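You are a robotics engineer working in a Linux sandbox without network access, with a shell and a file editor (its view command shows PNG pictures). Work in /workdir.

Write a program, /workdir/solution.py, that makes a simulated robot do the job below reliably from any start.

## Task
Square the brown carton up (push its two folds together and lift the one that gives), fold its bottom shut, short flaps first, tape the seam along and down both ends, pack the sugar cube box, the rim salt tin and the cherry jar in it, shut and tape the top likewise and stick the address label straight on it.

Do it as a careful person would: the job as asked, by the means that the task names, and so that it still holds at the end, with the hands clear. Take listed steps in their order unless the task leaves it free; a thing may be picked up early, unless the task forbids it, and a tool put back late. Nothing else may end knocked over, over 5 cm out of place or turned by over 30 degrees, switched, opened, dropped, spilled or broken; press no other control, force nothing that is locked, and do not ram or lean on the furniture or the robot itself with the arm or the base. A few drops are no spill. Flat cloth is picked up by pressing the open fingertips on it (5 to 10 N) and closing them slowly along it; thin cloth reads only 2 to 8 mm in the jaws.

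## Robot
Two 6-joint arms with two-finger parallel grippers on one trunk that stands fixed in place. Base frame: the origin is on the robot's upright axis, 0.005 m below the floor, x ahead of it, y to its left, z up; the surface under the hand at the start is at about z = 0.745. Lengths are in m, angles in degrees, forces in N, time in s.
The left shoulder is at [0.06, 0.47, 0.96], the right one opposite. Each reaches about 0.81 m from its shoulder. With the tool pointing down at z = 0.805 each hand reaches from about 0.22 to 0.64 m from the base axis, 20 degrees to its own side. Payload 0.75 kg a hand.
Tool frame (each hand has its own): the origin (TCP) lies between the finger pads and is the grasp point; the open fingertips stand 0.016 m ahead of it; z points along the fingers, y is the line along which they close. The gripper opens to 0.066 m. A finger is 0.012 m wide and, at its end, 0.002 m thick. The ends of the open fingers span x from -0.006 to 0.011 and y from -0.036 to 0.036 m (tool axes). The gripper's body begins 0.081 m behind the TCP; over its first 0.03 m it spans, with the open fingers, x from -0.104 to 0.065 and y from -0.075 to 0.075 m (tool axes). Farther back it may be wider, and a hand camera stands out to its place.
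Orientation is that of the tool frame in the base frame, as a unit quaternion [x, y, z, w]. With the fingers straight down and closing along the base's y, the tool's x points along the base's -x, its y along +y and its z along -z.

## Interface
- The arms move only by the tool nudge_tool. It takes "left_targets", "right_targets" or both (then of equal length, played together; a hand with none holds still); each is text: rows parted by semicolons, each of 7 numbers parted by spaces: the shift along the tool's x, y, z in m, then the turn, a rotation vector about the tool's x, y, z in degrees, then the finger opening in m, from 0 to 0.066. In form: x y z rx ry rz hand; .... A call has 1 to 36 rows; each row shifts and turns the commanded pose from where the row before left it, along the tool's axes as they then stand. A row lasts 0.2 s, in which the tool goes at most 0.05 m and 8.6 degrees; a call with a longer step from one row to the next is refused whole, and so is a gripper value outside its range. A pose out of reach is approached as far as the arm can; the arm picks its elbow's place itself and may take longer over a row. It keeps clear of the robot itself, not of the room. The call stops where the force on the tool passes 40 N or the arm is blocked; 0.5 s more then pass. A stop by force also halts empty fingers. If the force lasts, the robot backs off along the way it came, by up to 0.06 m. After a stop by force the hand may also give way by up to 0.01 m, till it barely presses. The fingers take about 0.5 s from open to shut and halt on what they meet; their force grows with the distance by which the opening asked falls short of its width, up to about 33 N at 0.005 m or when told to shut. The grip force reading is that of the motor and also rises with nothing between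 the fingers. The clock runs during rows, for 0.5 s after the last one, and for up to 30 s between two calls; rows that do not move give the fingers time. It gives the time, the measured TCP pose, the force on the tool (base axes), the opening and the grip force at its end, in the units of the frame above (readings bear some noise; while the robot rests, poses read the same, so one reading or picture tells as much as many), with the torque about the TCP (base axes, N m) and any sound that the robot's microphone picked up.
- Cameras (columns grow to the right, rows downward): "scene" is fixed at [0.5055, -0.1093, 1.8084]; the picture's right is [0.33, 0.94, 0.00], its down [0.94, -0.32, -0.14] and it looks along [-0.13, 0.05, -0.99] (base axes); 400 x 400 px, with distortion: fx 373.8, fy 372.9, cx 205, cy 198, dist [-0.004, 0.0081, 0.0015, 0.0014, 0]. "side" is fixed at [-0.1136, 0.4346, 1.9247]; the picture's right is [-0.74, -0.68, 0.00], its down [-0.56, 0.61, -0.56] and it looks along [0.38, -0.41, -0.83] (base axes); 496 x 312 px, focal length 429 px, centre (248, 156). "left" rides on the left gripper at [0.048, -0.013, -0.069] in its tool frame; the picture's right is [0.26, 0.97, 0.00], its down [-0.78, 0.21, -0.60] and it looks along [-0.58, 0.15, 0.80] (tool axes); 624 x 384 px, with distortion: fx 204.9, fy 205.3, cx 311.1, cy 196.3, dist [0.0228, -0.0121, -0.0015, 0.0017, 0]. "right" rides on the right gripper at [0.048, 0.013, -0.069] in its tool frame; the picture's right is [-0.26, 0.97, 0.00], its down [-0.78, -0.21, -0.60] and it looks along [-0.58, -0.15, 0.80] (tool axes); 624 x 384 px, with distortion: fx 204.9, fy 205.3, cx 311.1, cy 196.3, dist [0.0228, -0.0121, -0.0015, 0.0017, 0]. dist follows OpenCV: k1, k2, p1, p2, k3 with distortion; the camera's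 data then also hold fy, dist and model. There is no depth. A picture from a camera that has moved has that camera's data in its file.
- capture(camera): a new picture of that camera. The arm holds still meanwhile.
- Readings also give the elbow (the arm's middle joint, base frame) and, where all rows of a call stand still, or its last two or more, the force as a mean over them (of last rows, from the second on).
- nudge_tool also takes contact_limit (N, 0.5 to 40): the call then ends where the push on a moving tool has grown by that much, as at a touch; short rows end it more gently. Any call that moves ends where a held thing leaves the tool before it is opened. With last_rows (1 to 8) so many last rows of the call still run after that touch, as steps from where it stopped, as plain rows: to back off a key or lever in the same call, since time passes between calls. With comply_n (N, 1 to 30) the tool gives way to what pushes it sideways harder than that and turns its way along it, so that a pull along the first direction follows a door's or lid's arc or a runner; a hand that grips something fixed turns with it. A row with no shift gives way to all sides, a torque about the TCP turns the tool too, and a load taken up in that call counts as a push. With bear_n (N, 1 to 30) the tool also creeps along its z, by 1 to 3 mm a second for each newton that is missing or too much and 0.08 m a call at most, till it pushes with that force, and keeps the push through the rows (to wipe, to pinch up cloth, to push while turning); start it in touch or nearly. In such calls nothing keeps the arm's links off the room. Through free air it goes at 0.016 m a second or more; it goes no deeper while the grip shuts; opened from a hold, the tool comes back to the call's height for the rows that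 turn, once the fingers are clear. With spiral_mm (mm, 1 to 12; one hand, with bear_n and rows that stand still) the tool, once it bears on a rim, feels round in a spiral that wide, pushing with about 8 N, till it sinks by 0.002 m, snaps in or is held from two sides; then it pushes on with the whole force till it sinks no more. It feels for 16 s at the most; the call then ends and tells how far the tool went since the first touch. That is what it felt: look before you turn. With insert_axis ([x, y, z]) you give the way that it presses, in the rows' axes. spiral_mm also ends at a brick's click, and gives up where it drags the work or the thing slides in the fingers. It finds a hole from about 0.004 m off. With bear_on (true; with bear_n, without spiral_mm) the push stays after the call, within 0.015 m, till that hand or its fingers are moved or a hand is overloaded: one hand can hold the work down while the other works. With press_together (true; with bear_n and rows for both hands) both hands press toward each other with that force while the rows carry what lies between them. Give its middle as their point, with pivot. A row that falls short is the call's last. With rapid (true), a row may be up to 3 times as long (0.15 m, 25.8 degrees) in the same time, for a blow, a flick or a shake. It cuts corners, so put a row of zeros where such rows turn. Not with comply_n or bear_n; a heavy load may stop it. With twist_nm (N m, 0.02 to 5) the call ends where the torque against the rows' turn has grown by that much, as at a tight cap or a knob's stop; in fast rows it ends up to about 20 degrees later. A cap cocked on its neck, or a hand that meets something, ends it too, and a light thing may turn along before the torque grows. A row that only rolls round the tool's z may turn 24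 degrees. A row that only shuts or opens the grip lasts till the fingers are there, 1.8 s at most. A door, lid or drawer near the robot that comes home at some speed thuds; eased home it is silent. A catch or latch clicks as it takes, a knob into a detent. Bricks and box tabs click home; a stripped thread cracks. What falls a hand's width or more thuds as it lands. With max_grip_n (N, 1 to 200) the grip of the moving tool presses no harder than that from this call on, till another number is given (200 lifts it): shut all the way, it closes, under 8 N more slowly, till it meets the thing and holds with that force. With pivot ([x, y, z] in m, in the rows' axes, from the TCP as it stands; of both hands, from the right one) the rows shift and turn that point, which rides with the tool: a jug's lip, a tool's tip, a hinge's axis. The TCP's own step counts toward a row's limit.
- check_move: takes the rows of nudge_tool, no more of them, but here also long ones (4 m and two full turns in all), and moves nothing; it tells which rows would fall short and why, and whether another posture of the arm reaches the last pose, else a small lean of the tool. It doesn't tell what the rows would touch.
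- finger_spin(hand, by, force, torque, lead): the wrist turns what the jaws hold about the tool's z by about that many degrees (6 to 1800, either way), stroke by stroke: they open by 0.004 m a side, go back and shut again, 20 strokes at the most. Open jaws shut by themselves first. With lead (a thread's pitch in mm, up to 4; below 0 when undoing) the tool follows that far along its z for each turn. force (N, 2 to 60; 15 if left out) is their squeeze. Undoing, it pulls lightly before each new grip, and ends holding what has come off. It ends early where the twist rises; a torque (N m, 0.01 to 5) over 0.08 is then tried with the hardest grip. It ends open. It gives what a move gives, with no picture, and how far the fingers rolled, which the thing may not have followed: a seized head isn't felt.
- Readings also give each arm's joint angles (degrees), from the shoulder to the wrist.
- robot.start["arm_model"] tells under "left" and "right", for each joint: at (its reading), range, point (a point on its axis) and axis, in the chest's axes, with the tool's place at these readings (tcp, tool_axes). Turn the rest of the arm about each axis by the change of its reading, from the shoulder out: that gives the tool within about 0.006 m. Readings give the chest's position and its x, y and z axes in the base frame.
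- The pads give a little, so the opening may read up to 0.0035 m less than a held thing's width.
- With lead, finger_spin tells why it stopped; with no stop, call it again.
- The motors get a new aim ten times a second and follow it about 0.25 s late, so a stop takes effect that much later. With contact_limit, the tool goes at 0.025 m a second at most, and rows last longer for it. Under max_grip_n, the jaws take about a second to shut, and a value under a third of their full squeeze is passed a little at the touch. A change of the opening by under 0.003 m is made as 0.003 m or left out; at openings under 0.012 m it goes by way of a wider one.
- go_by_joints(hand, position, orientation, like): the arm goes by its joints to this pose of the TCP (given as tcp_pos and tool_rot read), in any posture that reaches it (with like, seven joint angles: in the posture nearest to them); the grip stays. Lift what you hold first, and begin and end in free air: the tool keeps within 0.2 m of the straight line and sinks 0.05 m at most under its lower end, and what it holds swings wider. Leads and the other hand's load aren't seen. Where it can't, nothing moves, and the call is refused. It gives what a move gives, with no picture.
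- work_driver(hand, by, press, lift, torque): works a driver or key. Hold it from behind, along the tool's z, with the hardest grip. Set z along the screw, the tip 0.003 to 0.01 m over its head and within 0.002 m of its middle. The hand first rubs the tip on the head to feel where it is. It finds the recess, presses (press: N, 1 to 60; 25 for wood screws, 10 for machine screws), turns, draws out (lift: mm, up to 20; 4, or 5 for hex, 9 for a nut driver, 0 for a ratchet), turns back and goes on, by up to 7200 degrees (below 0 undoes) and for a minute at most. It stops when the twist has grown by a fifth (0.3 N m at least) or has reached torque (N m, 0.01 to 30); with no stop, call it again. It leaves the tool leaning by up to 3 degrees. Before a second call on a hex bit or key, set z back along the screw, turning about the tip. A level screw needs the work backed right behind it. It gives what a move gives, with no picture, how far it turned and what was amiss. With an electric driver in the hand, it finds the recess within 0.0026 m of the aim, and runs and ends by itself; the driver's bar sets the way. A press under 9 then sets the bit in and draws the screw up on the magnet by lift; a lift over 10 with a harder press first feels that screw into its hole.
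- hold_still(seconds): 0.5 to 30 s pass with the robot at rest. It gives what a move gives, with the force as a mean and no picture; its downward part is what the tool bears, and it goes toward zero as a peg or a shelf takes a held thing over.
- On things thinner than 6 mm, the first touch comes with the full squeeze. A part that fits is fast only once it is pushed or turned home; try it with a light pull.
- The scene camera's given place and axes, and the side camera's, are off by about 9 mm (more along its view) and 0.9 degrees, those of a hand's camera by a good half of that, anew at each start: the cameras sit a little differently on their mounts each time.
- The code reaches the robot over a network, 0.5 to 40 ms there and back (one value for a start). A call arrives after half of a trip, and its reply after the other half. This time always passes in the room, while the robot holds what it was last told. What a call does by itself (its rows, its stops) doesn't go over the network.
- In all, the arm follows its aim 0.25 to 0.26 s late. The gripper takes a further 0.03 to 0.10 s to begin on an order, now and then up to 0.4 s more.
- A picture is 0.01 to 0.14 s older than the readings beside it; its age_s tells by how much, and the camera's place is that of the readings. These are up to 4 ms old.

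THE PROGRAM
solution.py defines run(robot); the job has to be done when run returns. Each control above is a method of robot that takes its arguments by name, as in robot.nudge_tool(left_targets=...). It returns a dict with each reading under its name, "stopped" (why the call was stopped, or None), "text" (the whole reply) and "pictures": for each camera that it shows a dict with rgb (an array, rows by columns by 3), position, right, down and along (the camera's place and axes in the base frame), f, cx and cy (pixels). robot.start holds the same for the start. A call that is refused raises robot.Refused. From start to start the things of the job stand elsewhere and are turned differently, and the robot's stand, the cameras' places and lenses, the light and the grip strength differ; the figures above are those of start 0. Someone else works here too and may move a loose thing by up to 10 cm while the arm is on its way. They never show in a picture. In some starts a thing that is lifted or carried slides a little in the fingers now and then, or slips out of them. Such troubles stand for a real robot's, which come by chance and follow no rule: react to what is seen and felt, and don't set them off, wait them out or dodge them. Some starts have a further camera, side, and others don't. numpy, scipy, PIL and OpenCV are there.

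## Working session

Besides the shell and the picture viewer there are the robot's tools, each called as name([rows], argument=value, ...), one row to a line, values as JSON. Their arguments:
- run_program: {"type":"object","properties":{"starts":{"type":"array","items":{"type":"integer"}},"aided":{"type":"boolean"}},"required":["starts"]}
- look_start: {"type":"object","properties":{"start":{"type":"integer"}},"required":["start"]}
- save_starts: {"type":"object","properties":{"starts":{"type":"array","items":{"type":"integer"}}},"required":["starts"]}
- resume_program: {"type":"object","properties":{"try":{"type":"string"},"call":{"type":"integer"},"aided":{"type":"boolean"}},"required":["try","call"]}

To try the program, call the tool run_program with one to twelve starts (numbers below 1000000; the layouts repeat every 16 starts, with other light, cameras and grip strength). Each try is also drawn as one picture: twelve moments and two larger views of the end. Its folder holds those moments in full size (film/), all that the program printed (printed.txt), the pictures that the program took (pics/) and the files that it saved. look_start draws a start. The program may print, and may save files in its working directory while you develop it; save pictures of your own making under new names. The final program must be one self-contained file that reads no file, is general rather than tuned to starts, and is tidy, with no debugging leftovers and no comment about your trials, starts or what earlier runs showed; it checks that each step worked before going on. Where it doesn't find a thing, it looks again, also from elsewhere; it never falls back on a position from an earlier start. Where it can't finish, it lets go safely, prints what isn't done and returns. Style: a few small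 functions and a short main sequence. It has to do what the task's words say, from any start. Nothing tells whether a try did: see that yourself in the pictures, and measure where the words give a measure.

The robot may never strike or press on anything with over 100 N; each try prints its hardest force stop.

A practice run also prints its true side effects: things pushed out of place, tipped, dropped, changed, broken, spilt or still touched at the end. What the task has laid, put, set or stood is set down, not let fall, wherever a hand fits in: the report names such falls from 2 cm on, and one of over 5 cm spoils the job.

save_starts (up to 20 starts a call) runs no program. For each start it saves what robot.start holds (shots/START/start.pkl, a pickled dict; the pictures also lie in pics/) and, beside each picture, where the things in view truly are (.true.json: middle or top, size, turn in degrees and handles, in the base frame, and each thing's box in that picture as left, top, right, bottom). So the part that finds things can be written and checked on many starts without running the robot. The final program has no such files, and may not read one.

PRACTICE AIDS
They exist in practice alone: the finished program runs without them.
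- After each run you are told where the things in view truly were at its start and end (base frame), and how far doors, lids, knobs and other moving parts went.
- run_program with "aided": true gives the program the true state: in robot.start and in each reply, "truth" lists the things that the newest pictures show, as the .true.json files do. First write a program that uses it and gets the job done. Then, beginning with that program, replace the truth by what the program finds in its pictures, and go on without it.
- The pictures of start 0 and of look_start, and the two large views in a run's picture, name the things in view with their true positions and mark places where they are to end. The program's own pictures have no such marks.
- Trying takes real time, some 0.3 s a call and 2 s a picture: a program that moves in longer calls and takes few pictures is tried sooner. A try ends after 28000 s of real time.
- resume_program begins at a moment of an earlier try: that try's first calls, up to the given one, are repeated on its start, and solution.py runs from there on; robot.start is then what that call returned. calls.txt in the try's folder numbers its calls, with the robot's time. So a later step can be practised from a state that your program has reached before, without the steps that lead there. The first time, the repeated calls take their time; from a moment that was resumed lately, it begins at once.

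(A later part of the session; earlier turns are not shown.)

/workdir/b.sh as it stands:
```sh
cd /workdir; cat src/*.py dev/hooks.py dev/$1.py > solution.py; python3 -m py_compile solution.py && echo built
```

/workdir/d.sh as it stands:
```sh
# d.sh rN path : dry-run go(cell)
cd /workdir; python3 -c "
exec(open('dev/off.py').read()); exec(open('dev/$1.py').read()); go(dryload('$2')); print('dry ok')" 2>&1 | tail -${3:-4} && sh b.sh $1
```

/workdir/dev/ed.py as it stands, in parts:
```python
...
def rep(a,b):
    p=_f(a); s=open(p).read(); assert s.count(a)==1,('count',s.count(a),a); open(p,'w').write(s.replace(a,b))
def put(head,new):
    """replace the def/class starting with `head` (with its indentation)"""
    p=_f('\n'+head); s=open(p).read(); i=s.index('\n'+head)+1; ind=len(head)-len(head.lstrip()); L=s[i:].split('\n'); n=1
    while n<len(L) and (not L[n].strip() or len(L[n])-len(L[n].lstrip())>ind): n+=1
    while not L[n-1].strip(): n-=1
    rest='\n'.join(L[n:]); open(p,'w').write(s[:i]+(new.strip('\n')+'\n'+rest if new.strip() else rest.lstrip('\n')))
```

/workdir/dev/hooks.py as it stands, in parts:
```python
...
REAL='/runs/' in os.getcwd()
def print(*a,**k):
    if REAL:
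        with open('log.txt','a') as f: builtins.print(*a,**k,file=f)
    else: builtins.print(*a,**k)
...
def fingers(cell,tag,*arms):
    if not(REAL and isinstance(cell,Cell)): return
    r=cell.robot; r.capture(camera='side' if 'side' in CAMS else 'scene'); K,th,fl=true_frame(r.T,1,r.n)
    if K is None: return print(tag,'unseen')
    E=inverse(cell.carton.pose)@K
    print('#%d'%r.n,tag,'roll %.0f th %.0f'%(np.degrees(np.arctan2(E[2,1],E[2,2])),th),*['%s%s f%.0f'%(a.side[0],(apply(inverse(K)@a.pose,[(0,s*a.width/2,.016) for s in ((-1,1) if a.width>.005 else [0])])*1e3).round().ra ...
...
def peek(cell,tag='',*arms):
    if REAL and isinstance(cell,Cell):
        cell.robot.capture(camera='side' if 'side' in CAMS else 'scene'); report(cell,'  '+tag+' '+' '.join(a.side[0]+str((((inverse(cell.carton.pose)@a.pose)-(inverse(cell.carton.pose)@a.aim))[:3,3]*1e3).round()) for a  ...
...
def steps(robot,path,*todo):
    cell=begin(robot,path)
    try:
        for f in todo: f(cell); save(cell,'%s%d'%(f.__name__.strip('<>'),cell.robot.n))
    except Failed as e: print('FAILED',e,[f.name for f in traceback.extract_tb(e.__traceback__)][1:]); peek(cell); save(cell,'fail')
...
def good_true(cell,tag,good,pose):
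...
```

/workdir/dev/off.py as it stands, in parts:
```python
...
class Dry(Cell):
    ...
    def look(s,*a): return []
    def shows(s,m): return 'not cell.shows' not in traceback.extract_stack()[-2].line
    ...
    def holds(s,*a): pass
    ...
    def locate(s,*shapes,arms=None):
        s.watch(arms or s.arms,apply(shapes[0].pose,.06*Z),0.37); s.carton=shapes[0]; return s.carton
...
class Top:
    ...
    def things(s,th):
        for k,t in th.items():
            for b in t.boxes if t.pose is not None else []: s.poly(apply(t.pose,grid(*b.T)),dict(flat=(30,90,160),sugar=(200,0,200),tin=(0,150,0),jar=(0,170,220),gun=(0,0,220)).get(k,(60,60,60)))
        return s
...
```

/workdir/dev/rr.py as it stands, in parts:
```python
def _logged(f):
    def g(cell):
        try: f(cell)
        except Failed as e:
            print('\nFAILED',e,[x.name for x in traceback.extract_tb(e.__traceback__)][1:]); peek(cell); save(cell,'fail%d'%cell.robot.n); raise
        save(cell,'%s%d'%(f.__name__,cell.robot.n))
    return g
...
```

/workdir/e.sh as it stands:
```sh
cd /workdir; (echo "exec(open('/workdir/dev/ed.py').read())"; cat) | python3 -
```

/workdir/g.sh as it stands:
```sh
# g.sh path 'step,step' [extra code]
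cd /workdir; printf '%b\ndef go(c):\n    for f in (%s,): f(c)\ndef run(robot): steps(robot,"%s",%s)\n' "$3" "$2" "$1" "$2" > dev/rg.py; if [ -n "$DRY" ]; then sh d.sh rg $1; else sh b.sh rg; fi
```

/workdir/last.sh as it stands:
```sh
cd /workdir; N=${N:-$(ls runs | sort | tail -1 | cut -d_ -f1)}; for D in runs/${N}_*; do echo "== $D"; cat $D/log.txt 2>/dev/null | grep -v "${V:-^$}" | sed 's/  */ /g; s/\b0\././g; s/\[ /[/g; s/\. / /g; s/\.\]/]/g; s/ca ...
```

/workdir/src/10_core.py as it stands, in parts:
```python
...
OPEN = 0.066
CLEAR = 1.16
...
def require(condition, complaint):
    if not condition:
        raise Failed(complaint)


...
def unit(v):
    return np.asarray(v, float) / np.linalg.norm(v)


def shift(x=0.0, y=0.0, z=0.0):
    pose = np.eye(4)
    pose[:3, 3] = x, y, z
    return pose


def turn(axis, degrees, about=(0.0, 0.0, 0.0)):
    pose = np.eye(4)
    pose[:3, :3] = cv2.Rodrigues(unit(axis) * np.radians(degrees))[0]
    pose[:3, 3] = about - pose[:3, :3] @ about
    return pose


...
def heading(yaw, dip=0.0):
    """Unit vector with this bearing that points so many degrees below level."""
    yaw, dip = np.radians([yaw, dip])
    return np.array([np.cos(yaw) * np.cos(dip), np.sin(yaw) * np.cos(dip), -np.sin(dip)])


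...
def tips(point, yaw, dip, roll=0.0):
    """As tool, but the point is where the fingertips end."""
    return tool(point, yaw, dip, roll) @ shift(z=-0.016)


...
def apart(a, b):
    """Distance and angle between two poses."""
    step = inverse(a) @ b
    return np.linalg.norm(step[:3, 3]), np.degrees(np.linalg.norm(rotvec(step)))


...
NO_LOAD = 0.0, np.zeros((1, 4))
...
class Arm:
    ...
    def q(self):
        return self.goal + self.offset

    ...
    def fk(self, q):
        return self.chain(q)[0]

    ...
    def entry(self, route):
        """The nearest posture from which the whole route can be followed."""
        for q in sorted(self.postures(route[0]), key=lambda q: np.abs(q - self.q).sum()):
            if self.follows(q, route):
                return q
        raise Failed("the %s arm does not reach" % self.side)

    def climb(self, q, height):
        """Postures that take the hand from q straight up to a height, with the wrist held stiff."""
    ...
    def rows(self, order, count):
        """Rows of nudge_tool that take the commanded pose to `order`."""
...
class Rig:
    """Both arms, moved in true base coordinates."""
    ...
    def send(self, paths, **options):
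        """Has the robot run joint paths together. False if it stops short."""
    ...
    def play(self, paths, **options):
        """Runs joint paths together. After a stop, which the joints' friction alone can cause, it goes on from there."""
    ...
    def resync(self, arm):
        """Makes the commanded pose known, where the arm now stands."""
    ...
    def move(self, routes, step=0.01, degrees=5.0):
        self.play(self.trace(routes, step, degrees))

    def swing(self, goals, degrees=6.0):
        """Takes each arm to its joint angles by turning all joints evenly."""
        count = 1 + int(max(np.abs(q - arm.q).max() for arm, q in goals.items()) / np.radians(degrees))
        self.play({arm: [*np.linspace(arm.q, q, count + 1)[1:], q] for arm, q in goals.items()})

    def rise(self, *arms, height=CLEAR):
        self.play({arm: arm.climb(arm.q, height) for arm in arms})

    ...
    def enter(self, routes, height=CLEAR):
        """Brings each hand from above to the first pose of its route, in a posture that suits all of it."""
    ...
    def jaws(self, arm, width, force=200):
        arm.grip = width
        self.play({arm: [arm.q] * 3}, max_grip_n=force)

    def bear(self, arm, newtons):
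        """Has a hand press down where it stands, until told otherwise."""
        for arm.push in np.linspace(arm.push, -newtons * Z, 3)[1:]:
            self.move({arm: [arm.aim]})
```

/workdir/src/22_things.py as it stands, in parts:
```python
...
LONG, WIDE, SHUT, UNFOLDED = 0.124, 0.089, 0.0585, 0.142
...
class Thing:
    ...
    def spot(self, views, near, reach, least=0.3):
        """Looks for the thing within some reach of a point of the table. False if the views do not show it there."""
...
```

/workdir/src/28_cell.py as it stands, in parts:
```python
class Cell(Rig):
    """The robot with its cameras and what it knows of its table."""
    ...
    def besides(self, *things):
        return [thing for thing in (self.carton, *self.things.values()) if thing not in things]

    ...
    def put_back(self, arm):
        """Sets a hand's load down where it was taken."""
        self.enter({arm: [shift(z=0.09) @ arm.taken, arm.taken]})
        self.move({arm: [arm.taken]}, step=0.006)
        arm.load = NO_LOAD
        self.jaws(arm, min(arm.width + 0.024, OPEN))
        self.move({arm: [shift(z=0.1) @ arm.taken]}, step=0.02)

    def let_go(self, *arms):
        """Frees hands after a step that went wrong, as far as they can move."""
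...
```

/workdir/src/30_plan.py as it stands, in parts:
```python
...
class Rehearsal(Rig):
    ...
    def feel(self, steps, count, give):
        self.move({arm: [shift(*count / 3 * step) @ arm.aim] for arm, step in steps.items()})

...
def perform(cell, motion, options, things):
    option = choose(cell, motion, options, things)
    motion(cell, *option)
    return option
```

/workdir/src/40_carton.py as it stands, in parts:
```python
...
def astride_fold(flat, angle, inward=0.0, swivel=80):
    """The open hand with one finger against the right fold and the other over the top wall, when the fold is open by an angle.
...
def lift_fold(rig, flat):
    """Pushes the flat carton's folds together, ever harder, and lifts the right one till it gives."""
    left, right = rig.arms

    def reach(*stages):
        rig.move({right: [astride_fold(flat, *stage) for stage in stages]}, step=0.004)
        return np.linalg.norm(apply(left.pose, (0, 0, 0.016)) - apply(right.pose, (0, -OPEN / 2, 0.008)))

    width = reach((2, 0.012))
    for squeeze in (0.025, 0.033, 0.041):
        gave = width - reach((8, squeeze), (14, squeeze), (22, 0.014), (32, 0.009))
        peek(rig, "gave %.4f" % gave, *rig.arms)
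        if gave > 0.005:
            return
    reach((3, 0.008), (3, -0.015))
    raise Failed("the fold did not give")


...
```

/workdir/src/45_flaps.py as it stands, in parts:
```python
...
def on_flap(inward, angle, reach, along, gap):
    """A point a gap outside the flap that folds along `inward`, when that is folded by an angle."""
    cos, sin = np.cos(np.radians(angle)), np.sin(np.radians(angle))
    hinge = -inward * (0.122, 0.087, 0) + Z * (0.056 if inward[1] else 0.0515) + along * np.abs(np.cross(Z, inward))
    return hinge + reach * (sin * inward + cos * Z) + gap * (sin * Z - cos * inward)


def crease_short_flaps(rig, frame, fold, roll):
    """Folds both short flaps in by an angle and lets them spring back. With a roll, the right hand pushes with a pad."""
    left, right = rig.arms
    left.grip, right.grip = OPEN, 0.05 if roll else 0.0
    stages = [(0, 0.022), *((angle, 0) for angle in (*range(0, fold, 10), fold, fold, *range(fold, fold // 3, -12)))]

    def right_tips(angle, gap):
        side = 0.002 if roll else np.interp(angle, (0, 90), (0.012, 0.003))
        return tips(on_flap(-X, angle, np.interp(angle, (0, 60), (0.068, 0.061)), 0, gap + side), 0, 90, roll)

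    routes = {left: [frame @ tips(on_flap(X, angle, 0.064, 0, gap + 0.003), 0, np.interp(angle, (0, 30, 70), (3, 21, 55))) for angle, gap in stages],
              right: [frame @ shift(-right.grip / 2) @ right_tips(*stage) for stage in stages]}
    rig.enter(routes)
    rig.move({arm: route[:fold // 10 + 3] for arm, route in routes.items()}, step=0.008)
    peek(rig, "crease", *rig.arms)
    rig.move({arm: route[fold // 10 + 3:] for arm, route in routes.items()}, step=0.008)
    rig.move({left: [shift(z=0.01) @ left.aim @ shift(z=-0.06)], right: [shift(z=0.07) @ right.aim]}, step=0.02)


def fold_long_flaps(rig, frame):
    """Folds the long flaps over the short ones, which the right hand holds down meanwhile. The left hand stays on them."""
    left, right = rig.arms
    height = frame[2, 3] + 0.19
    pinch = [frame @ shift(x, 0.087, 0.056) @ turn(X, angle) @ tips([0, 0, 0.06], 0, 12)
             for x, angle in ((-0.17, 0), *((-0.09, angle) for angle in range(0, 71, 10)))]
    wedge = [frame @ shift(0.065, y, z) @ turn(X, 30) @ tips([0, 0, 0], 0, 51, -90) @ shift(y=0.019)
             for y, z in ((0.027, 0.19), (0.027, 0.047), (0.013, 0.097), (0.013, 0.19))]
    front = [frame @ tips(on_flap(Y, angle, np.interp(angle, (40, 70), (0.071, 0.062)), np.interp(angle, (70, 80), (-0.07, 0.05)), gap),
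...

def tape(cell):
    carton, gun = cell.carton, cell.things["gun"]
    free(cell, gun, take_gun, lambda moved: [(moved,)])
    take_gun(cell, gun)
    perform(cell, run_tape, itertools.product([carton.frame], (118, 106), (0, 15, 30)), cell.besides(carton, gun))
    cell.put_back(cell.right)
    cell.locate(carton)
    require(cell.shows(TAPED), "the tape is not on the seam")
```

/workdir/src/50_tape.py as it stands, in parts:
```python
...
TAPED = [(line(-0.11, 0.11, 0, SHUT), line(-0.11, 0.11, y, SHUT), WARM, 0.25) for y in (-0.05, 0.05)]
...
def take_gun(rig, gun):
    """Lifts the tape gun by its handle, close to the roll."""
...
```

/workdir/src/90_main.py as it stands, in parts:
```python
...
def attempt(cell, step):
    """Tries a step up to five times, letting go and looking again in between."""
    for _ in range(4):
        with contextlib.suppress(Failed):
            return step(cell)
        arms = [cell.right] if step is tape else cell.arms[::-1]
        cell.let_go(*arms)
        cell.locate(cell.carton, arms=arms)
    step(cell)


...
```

View /workdir/tmp/v.png

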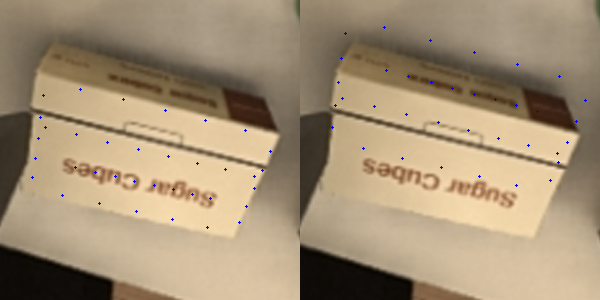

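```bash
cd /workdir; cat dev/ed.py | head -30; cp -r src tmp/src_c12; sh e.sh <<'E'
rep('''    def send(self, paths, **options):''','''    def send(self, paths, slowness=1, **options):''')
rep('''rows[arm] += arm.rows(orders[arm], count)''','''rows[arm] += arm.rows(orders[arm], count * slowness)''')
rep('''it goes on from there."""
        for _ in range(3):
            if self.send(paths, **options):
                return
            for arm in self.arms:
                self.resync(arm)
''','''it goes on more slowly."""
        for slowness in (1, 2, 4, 4):
            if self.send(paths, slowness, **options):
                return
            paths = {arm: paths.get(arm, [arm.q]) for arm in self.arms}
            for arm in self.arms:
                self.resync(arm)
''')
rep('''    def enter(self, routes, height=CLEAR):
        """Brings each hand from above to the first pose of its route, in a posture that suits all of it."""
        goals = {arm: arm.entry(route) for arm, route in routes.items()}
        self.rise(*routes, height=height)
''','''    def enter(self, routes, height=CLEAR):
        """Brings each hand to the first pose of its route, in a posture that suits all of it."""
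        self.descend({arm: arm.entry(route) for arm, route in routes.items()}, height)

    def descend(self, goals, height=CLEAR):
        """Takes each arm to its joint angles from above."""
        self.rise(*goals, height=height)
''')
rep('''        self.enter({arm: [shift(z=0.09) @ arm.taken, arm.taken]})
        self.move({arm: [arm.taken]}, step=0.006)
        arm.load = NO_LOAD
        self.jaws(arm, min(arm.width + 0.024, OPEN))
        self.move({arm: [shift(z=0.1) @ arm.taken]}, step=0.02)
''','''        path = arm.climb(arm.taken, arm.fk(arm.taken)[2, 3] + 0.105)
        if apart(arm.aim, arm.fk(arm.taken))[0] > 0.12:
            self.descend({arm: path[-1]})
        self.swing({arm: arm.taken}, 0.6)
        arm.load = NO_LOAD
        self.jaws(arm, min(arm.width + 0.024, OPEN))
        self.play({arm: path})
''')
rep('''    right.taken = right.aim''','''    right.taken = right.q''')
rep('''    arm.taken = arm.aim''','''    arm.taken = arm.q''')
rep('''    def feel(self, steps, count, give):
        """Moves hands on by small steps until something holds them back by `give`."""
        least = np.inf
        for _ in range(count):
            self.move({arm: [shift(*step) @ arm.aim] for arm, step in steps.items()})
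            lag = sum((arm.aim - arm.pose)[:3, 3] @ unit(step) for arm, step in steps.items())
            least = min(least, lag)
            if lag > least + give:
                return
''','''    def feel(self, steps, count, give, free=np.inf):
        """Moves hands on by small steps until they lag by `give` more than in free air. Gives their lag in free air."""
        def lag():
            return sum((arm.aim - arm.pose)[:3, 3] @ unit(step) for arm, step in steps.items())

        for _ in range(count):
            if lag() > free + give:
                return free
            self.move({arm: [shift(*step) @ arm.aim] for arm, step in steps.items()})
            free = min(free, lag())
''')
rep('''    def feel(self, steps, count, give):
        self.move''','''    def feel(self, steps, count, give, free=None):
        self.move''')
rep('''        before = thing.pose
        seen = thing.spot(self.look(arm), before[:3, 3], 0.03, 0.42)
''','''        before, views = thing.pose, self.look(arm)
        seen = thing.spot(views, before[:3, 3], 0.004, 0.66) or thing.spot(views, before[:3, 3], 0.03, 0.42)
''')
rep('''    rig.move(holds(frames[:1], 0.007))
    rig.feel({left: 0.001 * along, right: -0.001 * along}, 20, squeeze)
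    gap = (right.aim - holds(frames[:1], 0)[right][0])[:3, 3] @ along
    fingers(rig, "gap %.4f" % gap, *rig.arms)
    rig.move(holds(frames[1:], gap), step=0.007, degrees=4)
''','''    gap, free = 0.007, np.inf
    for frame, count in zip(frames, (21, 7)):
        along = frame[:3, 0]
        rig.move(holds([frame], gap), step=0.007, degrees=4)
        free = rig.feel({left: 0.001 * along, right: -0.001 * along}, count, squeeze, free)
        gap = (right.aim - holds([frame], 0)[right][0])[:3, 3] @ along
        fingers(rig, "gap %.4f" % gap, *rig.arms)
    rig.move(holds(frames[2:], gap), step=0.007, degrees=4)
''')
rep('''    along = frames[0][:3, 0]
    left.grip, right.grip = grips''','''    left.grip, right.grip = grips''')
rep('''    """Presses the carton between the hands and takes it through some frames. `holds` gives the hands' routes at a gap from it."""''',
'''    """Presses the carton between the hands and takes it through some frames, taking up at the second what it has given.

    `holds` gives the hands' routes at a gap from it."""''')
rep('''stages = [(carton, 0), (carton, high),''','''stages = [(carton, 0), (carton, 0.012), (carton, high),''')
rep('''(0, OPEN), 0.007)''','''(0, OPEN), 0.007 if SHUT in carton.ends else 0.0035)''')
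put('def astride_fold(','''def astride_fold(flat, angle, inward=0.0, swivel=80):
    """The open hand with one finger against the right fold and the other over the top wall, when the fold is open by an angle.

    While the carton is nearly flat the hand swivels, so that the finger's hard side pushes rather than its pad.
    Half-way up it tilts more, so that the fingertip stays well below the notch of the fold."""
    swivel, tilt = np.interp(angle, (25, 55), (swivel, 0)), np.interp(angle, (20, 36, 75, 105), (12, 20, 20, 12))
    (cos, sin, _), depth = heading(angle), 0.01 + 0.0011 * (tilt - 12)
    contact = min(depth * np.tan(np.radians(tilt)) - 0.0035 * sin, (depth * cos - 0.0035) / sin)
    y = -0.12 - (0.17 - inward) * cos + contact - 0.0067 * np.sin(np.radians(swivel))
    return flat @ tips((0, y, max((0.17 - inward) * sin + 0.004 - depth, 0.003)), 90 - swivel, 90 - tilt, 90) @ shift(y=OPEN / 2)
''')
rep('''    for least in (0.005, 0.001, -0.002, -0.004, -0.004):''','''    for least, worth in ((0.005, (0.015, 5)), (0.001, (0.008, 3)), *[(-0.003, (0.004, 2))] * 3):''')
rep('''apart(carton.pose, end), (0.004, 2))''','''apart(carton.pose, end), worth)''')
E
cat > tmp/x.txt <<'E'
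def trial(c):
    r=c.right; take_gun(c,c.things["gun"]); q=r.q.copy()
    for slow in (1,4,2,1,4,2,1,4,2):
        p=r.climb(q,1.0); ok=c.send({r:p},slow); print("slow",slow,ok,r.force.round(),r.width)
        if not ok:
            for a in c.arms: c.resync(a)
        c.swing({r:q},1); c.move({r:[shift(z=-.03)@r.aim,r.aim]},step=.008)
    c.put_back(r)
E
sh g.sh 102_start21/shut254 'trial' "$(cat tmp/x.txt)"
```

```text
import glob
def _f(key):
    h=[p for p in sorted(glob.glob('/workdir/src/*.py'))+['/workdir/dev/hooks.py','/workdir/dev/off.py'] if key in open(p).read()]
    assert h,('missing',key); return h[0]
def rep(a,b):
    p=_f(a); s=open(p).read(); assert s.count(a)==1,('count',s.count(a),a); open(p,'w').write(s.replace(a,b))
def put(head,new):
    """replace the def/class starting with `head` (with its indentation)"""
    p=_f('\n'+head); s=open(p).read(); i=s.index('\n'+head)+1; ind=len(head)-len(head.lstrip()); L=s[i:].split('\n'); n=1
    while n<len(L) and (not L[n].strip() or len(L[n])-len(L[n].lstrip())>ind): n+=1
    while not L[n-1].strip(): n-=1
    rest='\n'.join(L[n:]); open(p,'w').write(s[:i]+(new.strip('\n')+'\n'+rest if new.strip() else rest.lstrip('\n')))
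built
```

resume_program(try="102_start21", call=254, aided=true)

```text
start 21: the program ran to its end; ended at 543 s after 45 calls; force stops 1, the hardest at 40 N; side effects: gift carton back bottom is still touched; gift carton front bottom is still touched; picture: runs/104_start21/film.png
truly, at the start (base frame, m): brown carton middle [0.485, -0.222, 0.74], turned -89.0 degrees; sugar cube box middle [0.289, -0.013, 0.755], turned -69.0 degrees; brown carton inside top [0.436, -0.223, 0.827], turned -89.0 degrees; rim salt tin middle [0.437, 0.182, 0.755], turned 88.0 degrees; cherry jar middle [0.337, 0.171, 0.768], turned -63.0 degrees; address label middle [0.566, 0.072, 0.813], turned -69.0 degrees; brown carton left bottom flap middle [0.389, -0.189, 0.747], turned to 0.0 degrees (shut 90.0, open 0.0); brown carton front bottom flap middle [0.386, -0.224, 0.74], turned to 0.0 degrees (shut 90.0, open 0.0); label feeder middle [0.59, 0.082, 0.776], turned -69.0 degrees; brown carton left wall middle [0.484, -0.187, 0.747], turned to 2.0 degrees (shut 90.0, open 0.0); brown carton back bottom flap middle [0.39, -0.394, 0.75], turned to 0.0 degrees (shut 90.0, open 0.0); brown carton left top flap middle [0.579, -0.185, 0.747], turned to 0.0 degrees (shut 90.0, open 0.0); brown carton back wall middle [0.489, -0.392, 0.75], turned to 178.0 degrees (shut 90.0, open 0.0); brown carton right bottom flap middle [0.395, -0.429, 0.743], turned to -0.0 degrees (shut 90.0, open 0.0); brown carton front top flap middle [0.584, -0.22, 0.74], turned to 0.0 degrees (shut 90.0, open 0.0); brown carton right wall middle [0.49, -0.427, 0.743], turned to 2.0 degrees (shut 90.0, open 0.0)
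truly, at the end (base frame, m): brown carton middle [0.337, -0.251, 0.88], turned -42.0 degrees; sugar cube box middle [0.28, 0.023, 0.755], turned -78.0 degrees; brown carton inside top [0.394, -0.186, 0.929], turned -42.0 degrees; rim salt tin middle [0.437, 0.182, 0.755], turned 88.0 degrees; cherry jar middle [0.337, 0.171, 0.768], turned -63.0 degrees; address label middle [0.566, 0.072, 0.813], turned -69.0 degrees; brown carton left bottom flap middle [0.334, -0.13, 0.932], turned to 89.7 degrees (shut 90.0, open 0.0); brown carton left wall middle [0.301, -0.103, 0.88], turned to 92.1 degrees (shut 90.0, open 0.0); brown carton back bottom flap middle [0.419, -0.149, 0.936], turned to 89.6 degrees (shut 90.0, open 0.0); brown carton front bottom flap middle [0.365, -0.218, 0.936], turned to 88.6 degrees (shut 90.0, open 0.0); red tape gun middle [0.663, -0.631, 0.767], turned 29.0 degrees; brown carton back wall middle [0.447, -0.117, 0.88], turned to 87.9 degrees (shut 90.0, open 0.0); brown carton right bottom flap middle [0.45, -0.237, 0.932], turned to 89.7 degrees (shut 90.0, open 0.0); brown carton left top flap middle [0.301, -0.103, 0.785], turned to 0.0 degrees (shut 90.0, open 0.0); brown carton front top flap middle [0.338, -0.25, 0.781], turned to 1.6 degrees (shut 90.0, open 0.0); brown carton back top flap middle [0.447, -0.117, 0.781], turned to 0.5 degrees (shut 90.0, open 0.0)
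truly, parts that move: brown carton left bottom flap turns from 90 (shut) to 0 (open) degrees: 0 at the start, 0 to 106.1 on the way, 89.7 at the end; brown carton front bottom flap turns from 90 (shut) to 0 (open) degrees: 0 at the start, -0.3 to 90.1 on the way, 88.6 at the end; brown carton left wall turns from 90 (shut) to 0 (open) degrees: 2 at the start, 2 to 135 on the way, 92.1 at the end; brown carton back bottom flap turns from 90 (shut) to 0 (open) degrees: 0 at the start, -0.5 to 90.1 on the way, 89.6 at the end; brown carton left top flap turns from 90 (shut) to 0 (open) degrees: 0 at the start, 0 to 0 on the way, 0 at the end; brown carton back wall turns from 90 (shut) to 0 (open) degrees: 178 at the start, 45 to 178 on the way, 87.9 at the end; brown carton right bottom flap turns from 90 (shut) to 0 (open) degrees: -0 at the start, -0 to 105.9 on the way, 89.7 at the end; brown carton front top flap turns from 90 (shut) to 0 (open) degrees: 0 at the start, 0 to 2.5 on the way, 1.6 at the end
```

```bash
cd /workdir; W=120 sh last.sh
```

```text
== runs/104_start21
 spot gun .96 (.662 -.625 30) [3 2] 0
#266 gun hits 77 believed [-2 - 10] -23.0 true [-7 -2 9] in -1.1 out -23.6 w 21.9
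slow 1 True [ - -12] .0219
slow 4 True [9 -4 -9] .0219
slow 2 True [5 -2 -12] .0219
 #276 nudge_tool stopped in row 4 (right hand): the force on the tool passed its limit at 40 N (the readings are from af
slow 1 False [-16 8 -3] .0219
slow 4 True [ - -14] .0219
slow 2 True [10 -6 -8] .0219
slow 1 True [3 -2 -12] .0219
slow 4 True [- 1 -14] .0219
slow 2 True [5 -2 -14] .0219
SAVED trial299 @ 299 t 544 real 728
```

```bash
cd /workdir; sed -i '/^ *\(peek\|fingers\|gun_true\|good_true\)(rig/d' src/*.py; sh e.sh <<'E'
put('def crease_short_flaps(','''def crease_short_flaps(rig, frame, fold, roll):
    """Folds both short flaps in by an angle and lets them spring back. With a roll, the right hand pushes with a pad."""
    left, right = rig.arms
    left.grip, right.grip = OPEN, 0.05 if roll else 0.0

    def left_tips(angle, gap):
        return tips(on_flap(X, angle, 0.064, 0, gap + 0.003), 0, np.interp(angle, (0, 30, 70), (3, 21, 55)))

    def right_tips(angle, gap):
        side = 0.002 if roll else np.interp(angle, (0, 90), (0.012, 0.003))
        return shift(-right.grip / 2) @ tips(on_flap(-X, angle, np.interp(angle, (0, 60), (0.068, 0.061)), 0, gap + side), 0, 90, roll)

    def routes(stages):
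        return {left: [frame @ left_tips(*stage) for stage in stages], right: [frame @ right_tips(*stage) for stage in stages]}

    folding = routes([(0, 0.022), *((angle, 0) for angle in range(0, fold + 1, 10))])
    rig.enter(folding)
    rig.move(folding, step=0.008)
    rig.move(routes([(angle, 0) for angle in range(fold, fold // 3, -12)]), step=0.008)
    rig.move({left: [shift(z=0.01) @ left.aim @ shift(z=-0.06)], right: [shift(z=0.07) @ right.aim]}, step=0.02)
''')
put('def fold_long_flaps(','''def press_front_flap(rig, frame):
    right = rig.right
    route = [frame @ tips(on_flap(Y, angle, np.interp(angle, (40, 70), (0.071, 0.062)), np.interp(angle, (70, 80), (-0.07, 0.05)), gap),
                          90, np.interp(angle, (0, 60, 80, 90), (45, 60, 60, 80)))
             for angle, gap in ((0, 0.04), *((angle, 0.002) for angle in range(0, 91, 10)))]
    right.grip = 0.03
    rig.enter({right: route}, frame[2, 3] + 0.19)
    rig.move({right: route})


def press_back_flap(rig, frame):
    """Presses the back flap down with the left hand, which stays astride the seam and relieves the right."""
    left = rig.left
    route = [frame @ tips(on_flap(-Y, angle, 0.065, -0.048, gap), -28, 40) @ shift(y=-0.034)
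             for angle, gap in ((25, 0.03), *((angle, 0.004) for angle in range(30, 91, 10)))]
    left.grip = OPEN
    rig.enter({left: route}, frame[2, 3] + 0.19)
    rig.move({left: route})
    rig.bear(left, 8)
    rig.rise(rig.right)


def fold_long_flaps(rig, frame):
    """Folds the long flaps over the short ones, which the right hand holds down meanwhile."""
    left, right = rig.arms
    pinch = [frame @ shift(x, 0.087, 0.056) @ turn(X, angle) @ tips([0, 0, 0.06], 0, 12)
             for x, angle in ((-0.17, 0), *((-0.09, angle) for angle in range(0, 71, 10)))]
    wedge = [frame @ shift(0.065, y, z) @ turn(X, 30) @ tips([0, 0, 0], 0, 51, -90) @ shift(y=0.019)
             for y, z in ((0.027, 0.19), (0.027, 0.047), (0.013, 0.097), (0.013, 0.19))]
    left.grip, right.grip = 0.05, 0.036
    rig.enter({left: pinch}, frame[2, 3] + 0.1)
    rig.move({left: pinch[1:2]})
    rig.jaws(left, 0)
    rig.holds(left, 0.0005, 0.008, "flap")
    rig.enter({right: wedge}, frame[2, 3] + 0.19)
    rig.move({right: wedge[1:2]})
    rig.move({left: pinch[1:6]}, step=0.008, degrees=4)
    rig.move({right: wedge[2:]})
    rig.move({left: pinch[6:]}, step=0.008, degrees=4)
    press_front_flap(rig, frame)
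    rig.jaws(left, 0.02)
    rig.move({left: [left.aim @ shift(z=-0.07)]})
    press_back_flap(rig, frame)
''')
put('def tape(','''def tape(cell):
    """Tapes the seam. If the left hand has had to let go of the flaps, they are pressed down again first."""
    carton, gun = cell.carton, cell.things["gun"]
    if not cell.left.push.any():
        if cell.shows(TAPED):
            return
        press_front_flap(cell, carton.frame)
        press_back_flap(cell, carton.frame)
        cell.locate(carton, arms=[cell.right])
    free(cell, gun, take_gun, lambda moved: [(moved,)])
    take_gun(cell, gun)
    perform(cell, run_tape, itertools.product([carton.frame], (118, 106), (0, 15, 30)), cell.besides(carton, gun))
    cell.put_back(cell.right)
    cell.locate(carton)
    require(cell.shows(TAPED), "the tape is not on the seam")
''')
rep('''        gave = width - reach((8, squeeze), (14, squeeze), (22, 0.014), (32, 0.009))
        if gave > 0.005:
''','''        if reach((8, squeeze), (14, squeeze), (22, 0.014), (32, 0.009)) < width - 0.005:
''')
rep('''        cell.let_go(*arms)
        cell.locate''','''        cell.let_go(*arms)
        require(all(arm.load is NO_LOAD for arm in arms), "a hand cannot set its load down")
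        cell.locate''')
rep('''def _logged(f):''','''_move=Rig.move
def move(s,routes,*a,**k):
    _move(s,routes,*a,**k)
    if REAL and isinstance(s,Cell):
        fr=sys._getframe(1); n=fr.f_code.co_name
        if n in('reach','open_flat','bend_past_square','press_front_flap','run_tape') or n=='crease_short_flaps' and routes is fr.f_locals['folding']: peek(s,n[:6],*routes)
        if n=='carry' and len(routes[s.left])>1: fingers(s,'carried',*s.arms)
Rig.move=move
_feel=Cell.feel
def feel(s,steps,*a):
    o=_feel(s,steps,*a)
    if sys._getframe(1).f_code.co_name=='carry': fingers(s,'felt',*s.arms)
    return o
Cell.feel=feel
def _after(name,g):
    f=globals()[name]
    def h(*a): o=f(*a); g(*a); return o
    h.__name__=name; globals()[name]=h
_after('check_gun',gun_true); _after('move_good',lambda r,s,g,y,d,e,h:good_true(r,'left',g,e)); _after('drag_good',lambda r,s,g,y,d,e:good_true(r,'dragged',g,e))
def _logged(f):''')
E
grep -n "peek\|_true\|fingers(" src/*.py; cat tmp/p.py; cat par.sh po.sh; (sh par.sh tmp/p.py > tmp/o.txt; sh po.sh 0)
```

```text
exec(open('dev/off.py').read())
for k in map(int,sys.argv[1:]):
    c=dry(k); print('\n==',k,end=' '); t0=time.time()
    try:
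        for _,*fs in JOB:
            for f in fs: f(c)
        print('OK %d'%(time.time()-t0))
    except Failed as e: print('FAIL',e,[x.name for x in traceback.extract_tb(e.__traceback__)][1:])
cd /workdir; python3 $1 0 1 2 3 4 5 6 7 > tmp/o1.txt 2>&1 & python3 $1 8 9 10 11 12 13 14 15 > tmp/o2.txt 2>&1; wait; cat tmp/o1.txt tmp/o2.txt
cd /workdir; grep -v "^$" tmp/o.txt | python3 -c "
import sys,re
for blk in sys.stdin.read().split('== ')[1:]:
    k=blk.split()[0]; out=[]
    for it in re.split(r'[;\n]',blk[len(k):]):
        it=it.strip(); m=[int(x) for x in re.findall(r'=(-?\d+)',it)]; t=re.findall(r' (\d+)s ',it)
        if (m and min(m)<${1:-6}) or it.startswith(('FAIL','NO','OK','!')) or 'drag' in it or 'Error' in it or (t and int(t[0])>25): out.append(re.sub(r'\b0\.','.',it)[:130])
    print(k,'; '.join(out))"
0 NO move_it_away [(.300 .030 90)] remove=-47 move_good=-15 table=9; NO move_it_away [(.300 .030 0)] remove=-41 move_good=-12 table=9; NO move_it_away [(.300 .030 90)] remove=-47 move_good=-15 table=9; NO move_it_away [(.300 .030 0)] remove=-41 move_good=-12 table=9; OK 73
1 remove 0s [drag_good 0 box(.223 .058 -87) 270 83 (.300 .060 -90)]; OK 42
2 OK 17
3 NO move_it_away [(.300 .030 90)] move_good=-24 carton/box=-3 remove=4; NO move_it_away [(.300 .030 0)] remove=-17 move_good=-15 box/box=-11; NO move_it_away [(.300 .030 0)] remove=-17 box/box=-13 move_good=-12; NO move_it_away [(.300 .030 90)] move_good=-24 carton/box=-3 remove=4; NO move_it_away [(.300 .030 0)] remove=-17 move_good=-15 box/box=-11; NO move_it_away [(.300 .030 0)] remove=-17 box/box=-13 move_good=-12; OK 53
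4 NO move_it_away [(.300 .030 90)] move_good=-14 tin/box=-11 remove=-11; OK 28
5 OK 16
6 ?stand_it_up 37s no; OK 62
7 OK 19
8 remove 0s [drag_good 0 box(.275 .048 111) 90 90 (.270 .120 90)] jar/box=6; NO move_it_away [(.300 .030 0)] move_good=-17 remove=-3; OK 54
9 OK 23
10 NO move_it_away [(.300 .030 90)] move_good=-14 tin/box=-11 remove=-11; remove 0s [drag_good 0 box(.253 .182 -98) 90 90 (.270 .090 -90)] base/r15=9; OK 85
11 OK 21
12 OK 17
13 OK 30
14 ?stand_it_up 39s no; remove 0s [drag_good 0 box(.240 .155 -91) 90 90 (.270 .090 -90)] base/r15=9; OK 69
15 ?stand_it_up 40s no; OK 67Traceback (most recent call last):
  File "<stdin>", line 91, in <module>
  File "<string>", line 6, in rep
  File "<string>", line 4, in _f
AssertionError: ('missing', 'def _logged(f):')
```

```bash
cd /workdir; cat >> dev/hooks.py <<'E'
_move=Rig.move
def move(s,routes,*a,**k):
    _move(s,routes,*a,**k)
    if REAL and isinstance(s,Cell):
        fr=sys._getframe(1); n=fr.f_code.co_name
        if n in('reach','open_flat','bend_past_square','press_front_flap','run_tape') or n=='crease_short_flaps' and routes is fr.f_locals['folding']: peek(s,n[:6],*routes)
        if n=='carry' and len(routes[s.left])>1: fingers(s,'carried',*s.arms)
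Rig.move=move
_feel=Cell.feel
def feel(s,steps,*a):
    o=_feel(s,steps,*a)
    if sys._getframe(1).f_code.co_name=='carry': fingers(s,'felt',*s.arms)
    return o
Cell.feel=feel
def _after(name,g):
    f=globals()[name]
    def h(*a): o=f(*a); g(*a); return o
    h.__name__=name; globals()[name]=h
_after('check_gun',gun_true); _after('move_good',lambda r,s,g,y,d,e,h:good_true(r,'left',g,e)); _after('drag_good',lambda r,s,g,y,d,e:good_true(r,'dragged',g,e))
E
sh b.sh rr
```

```text
built
```

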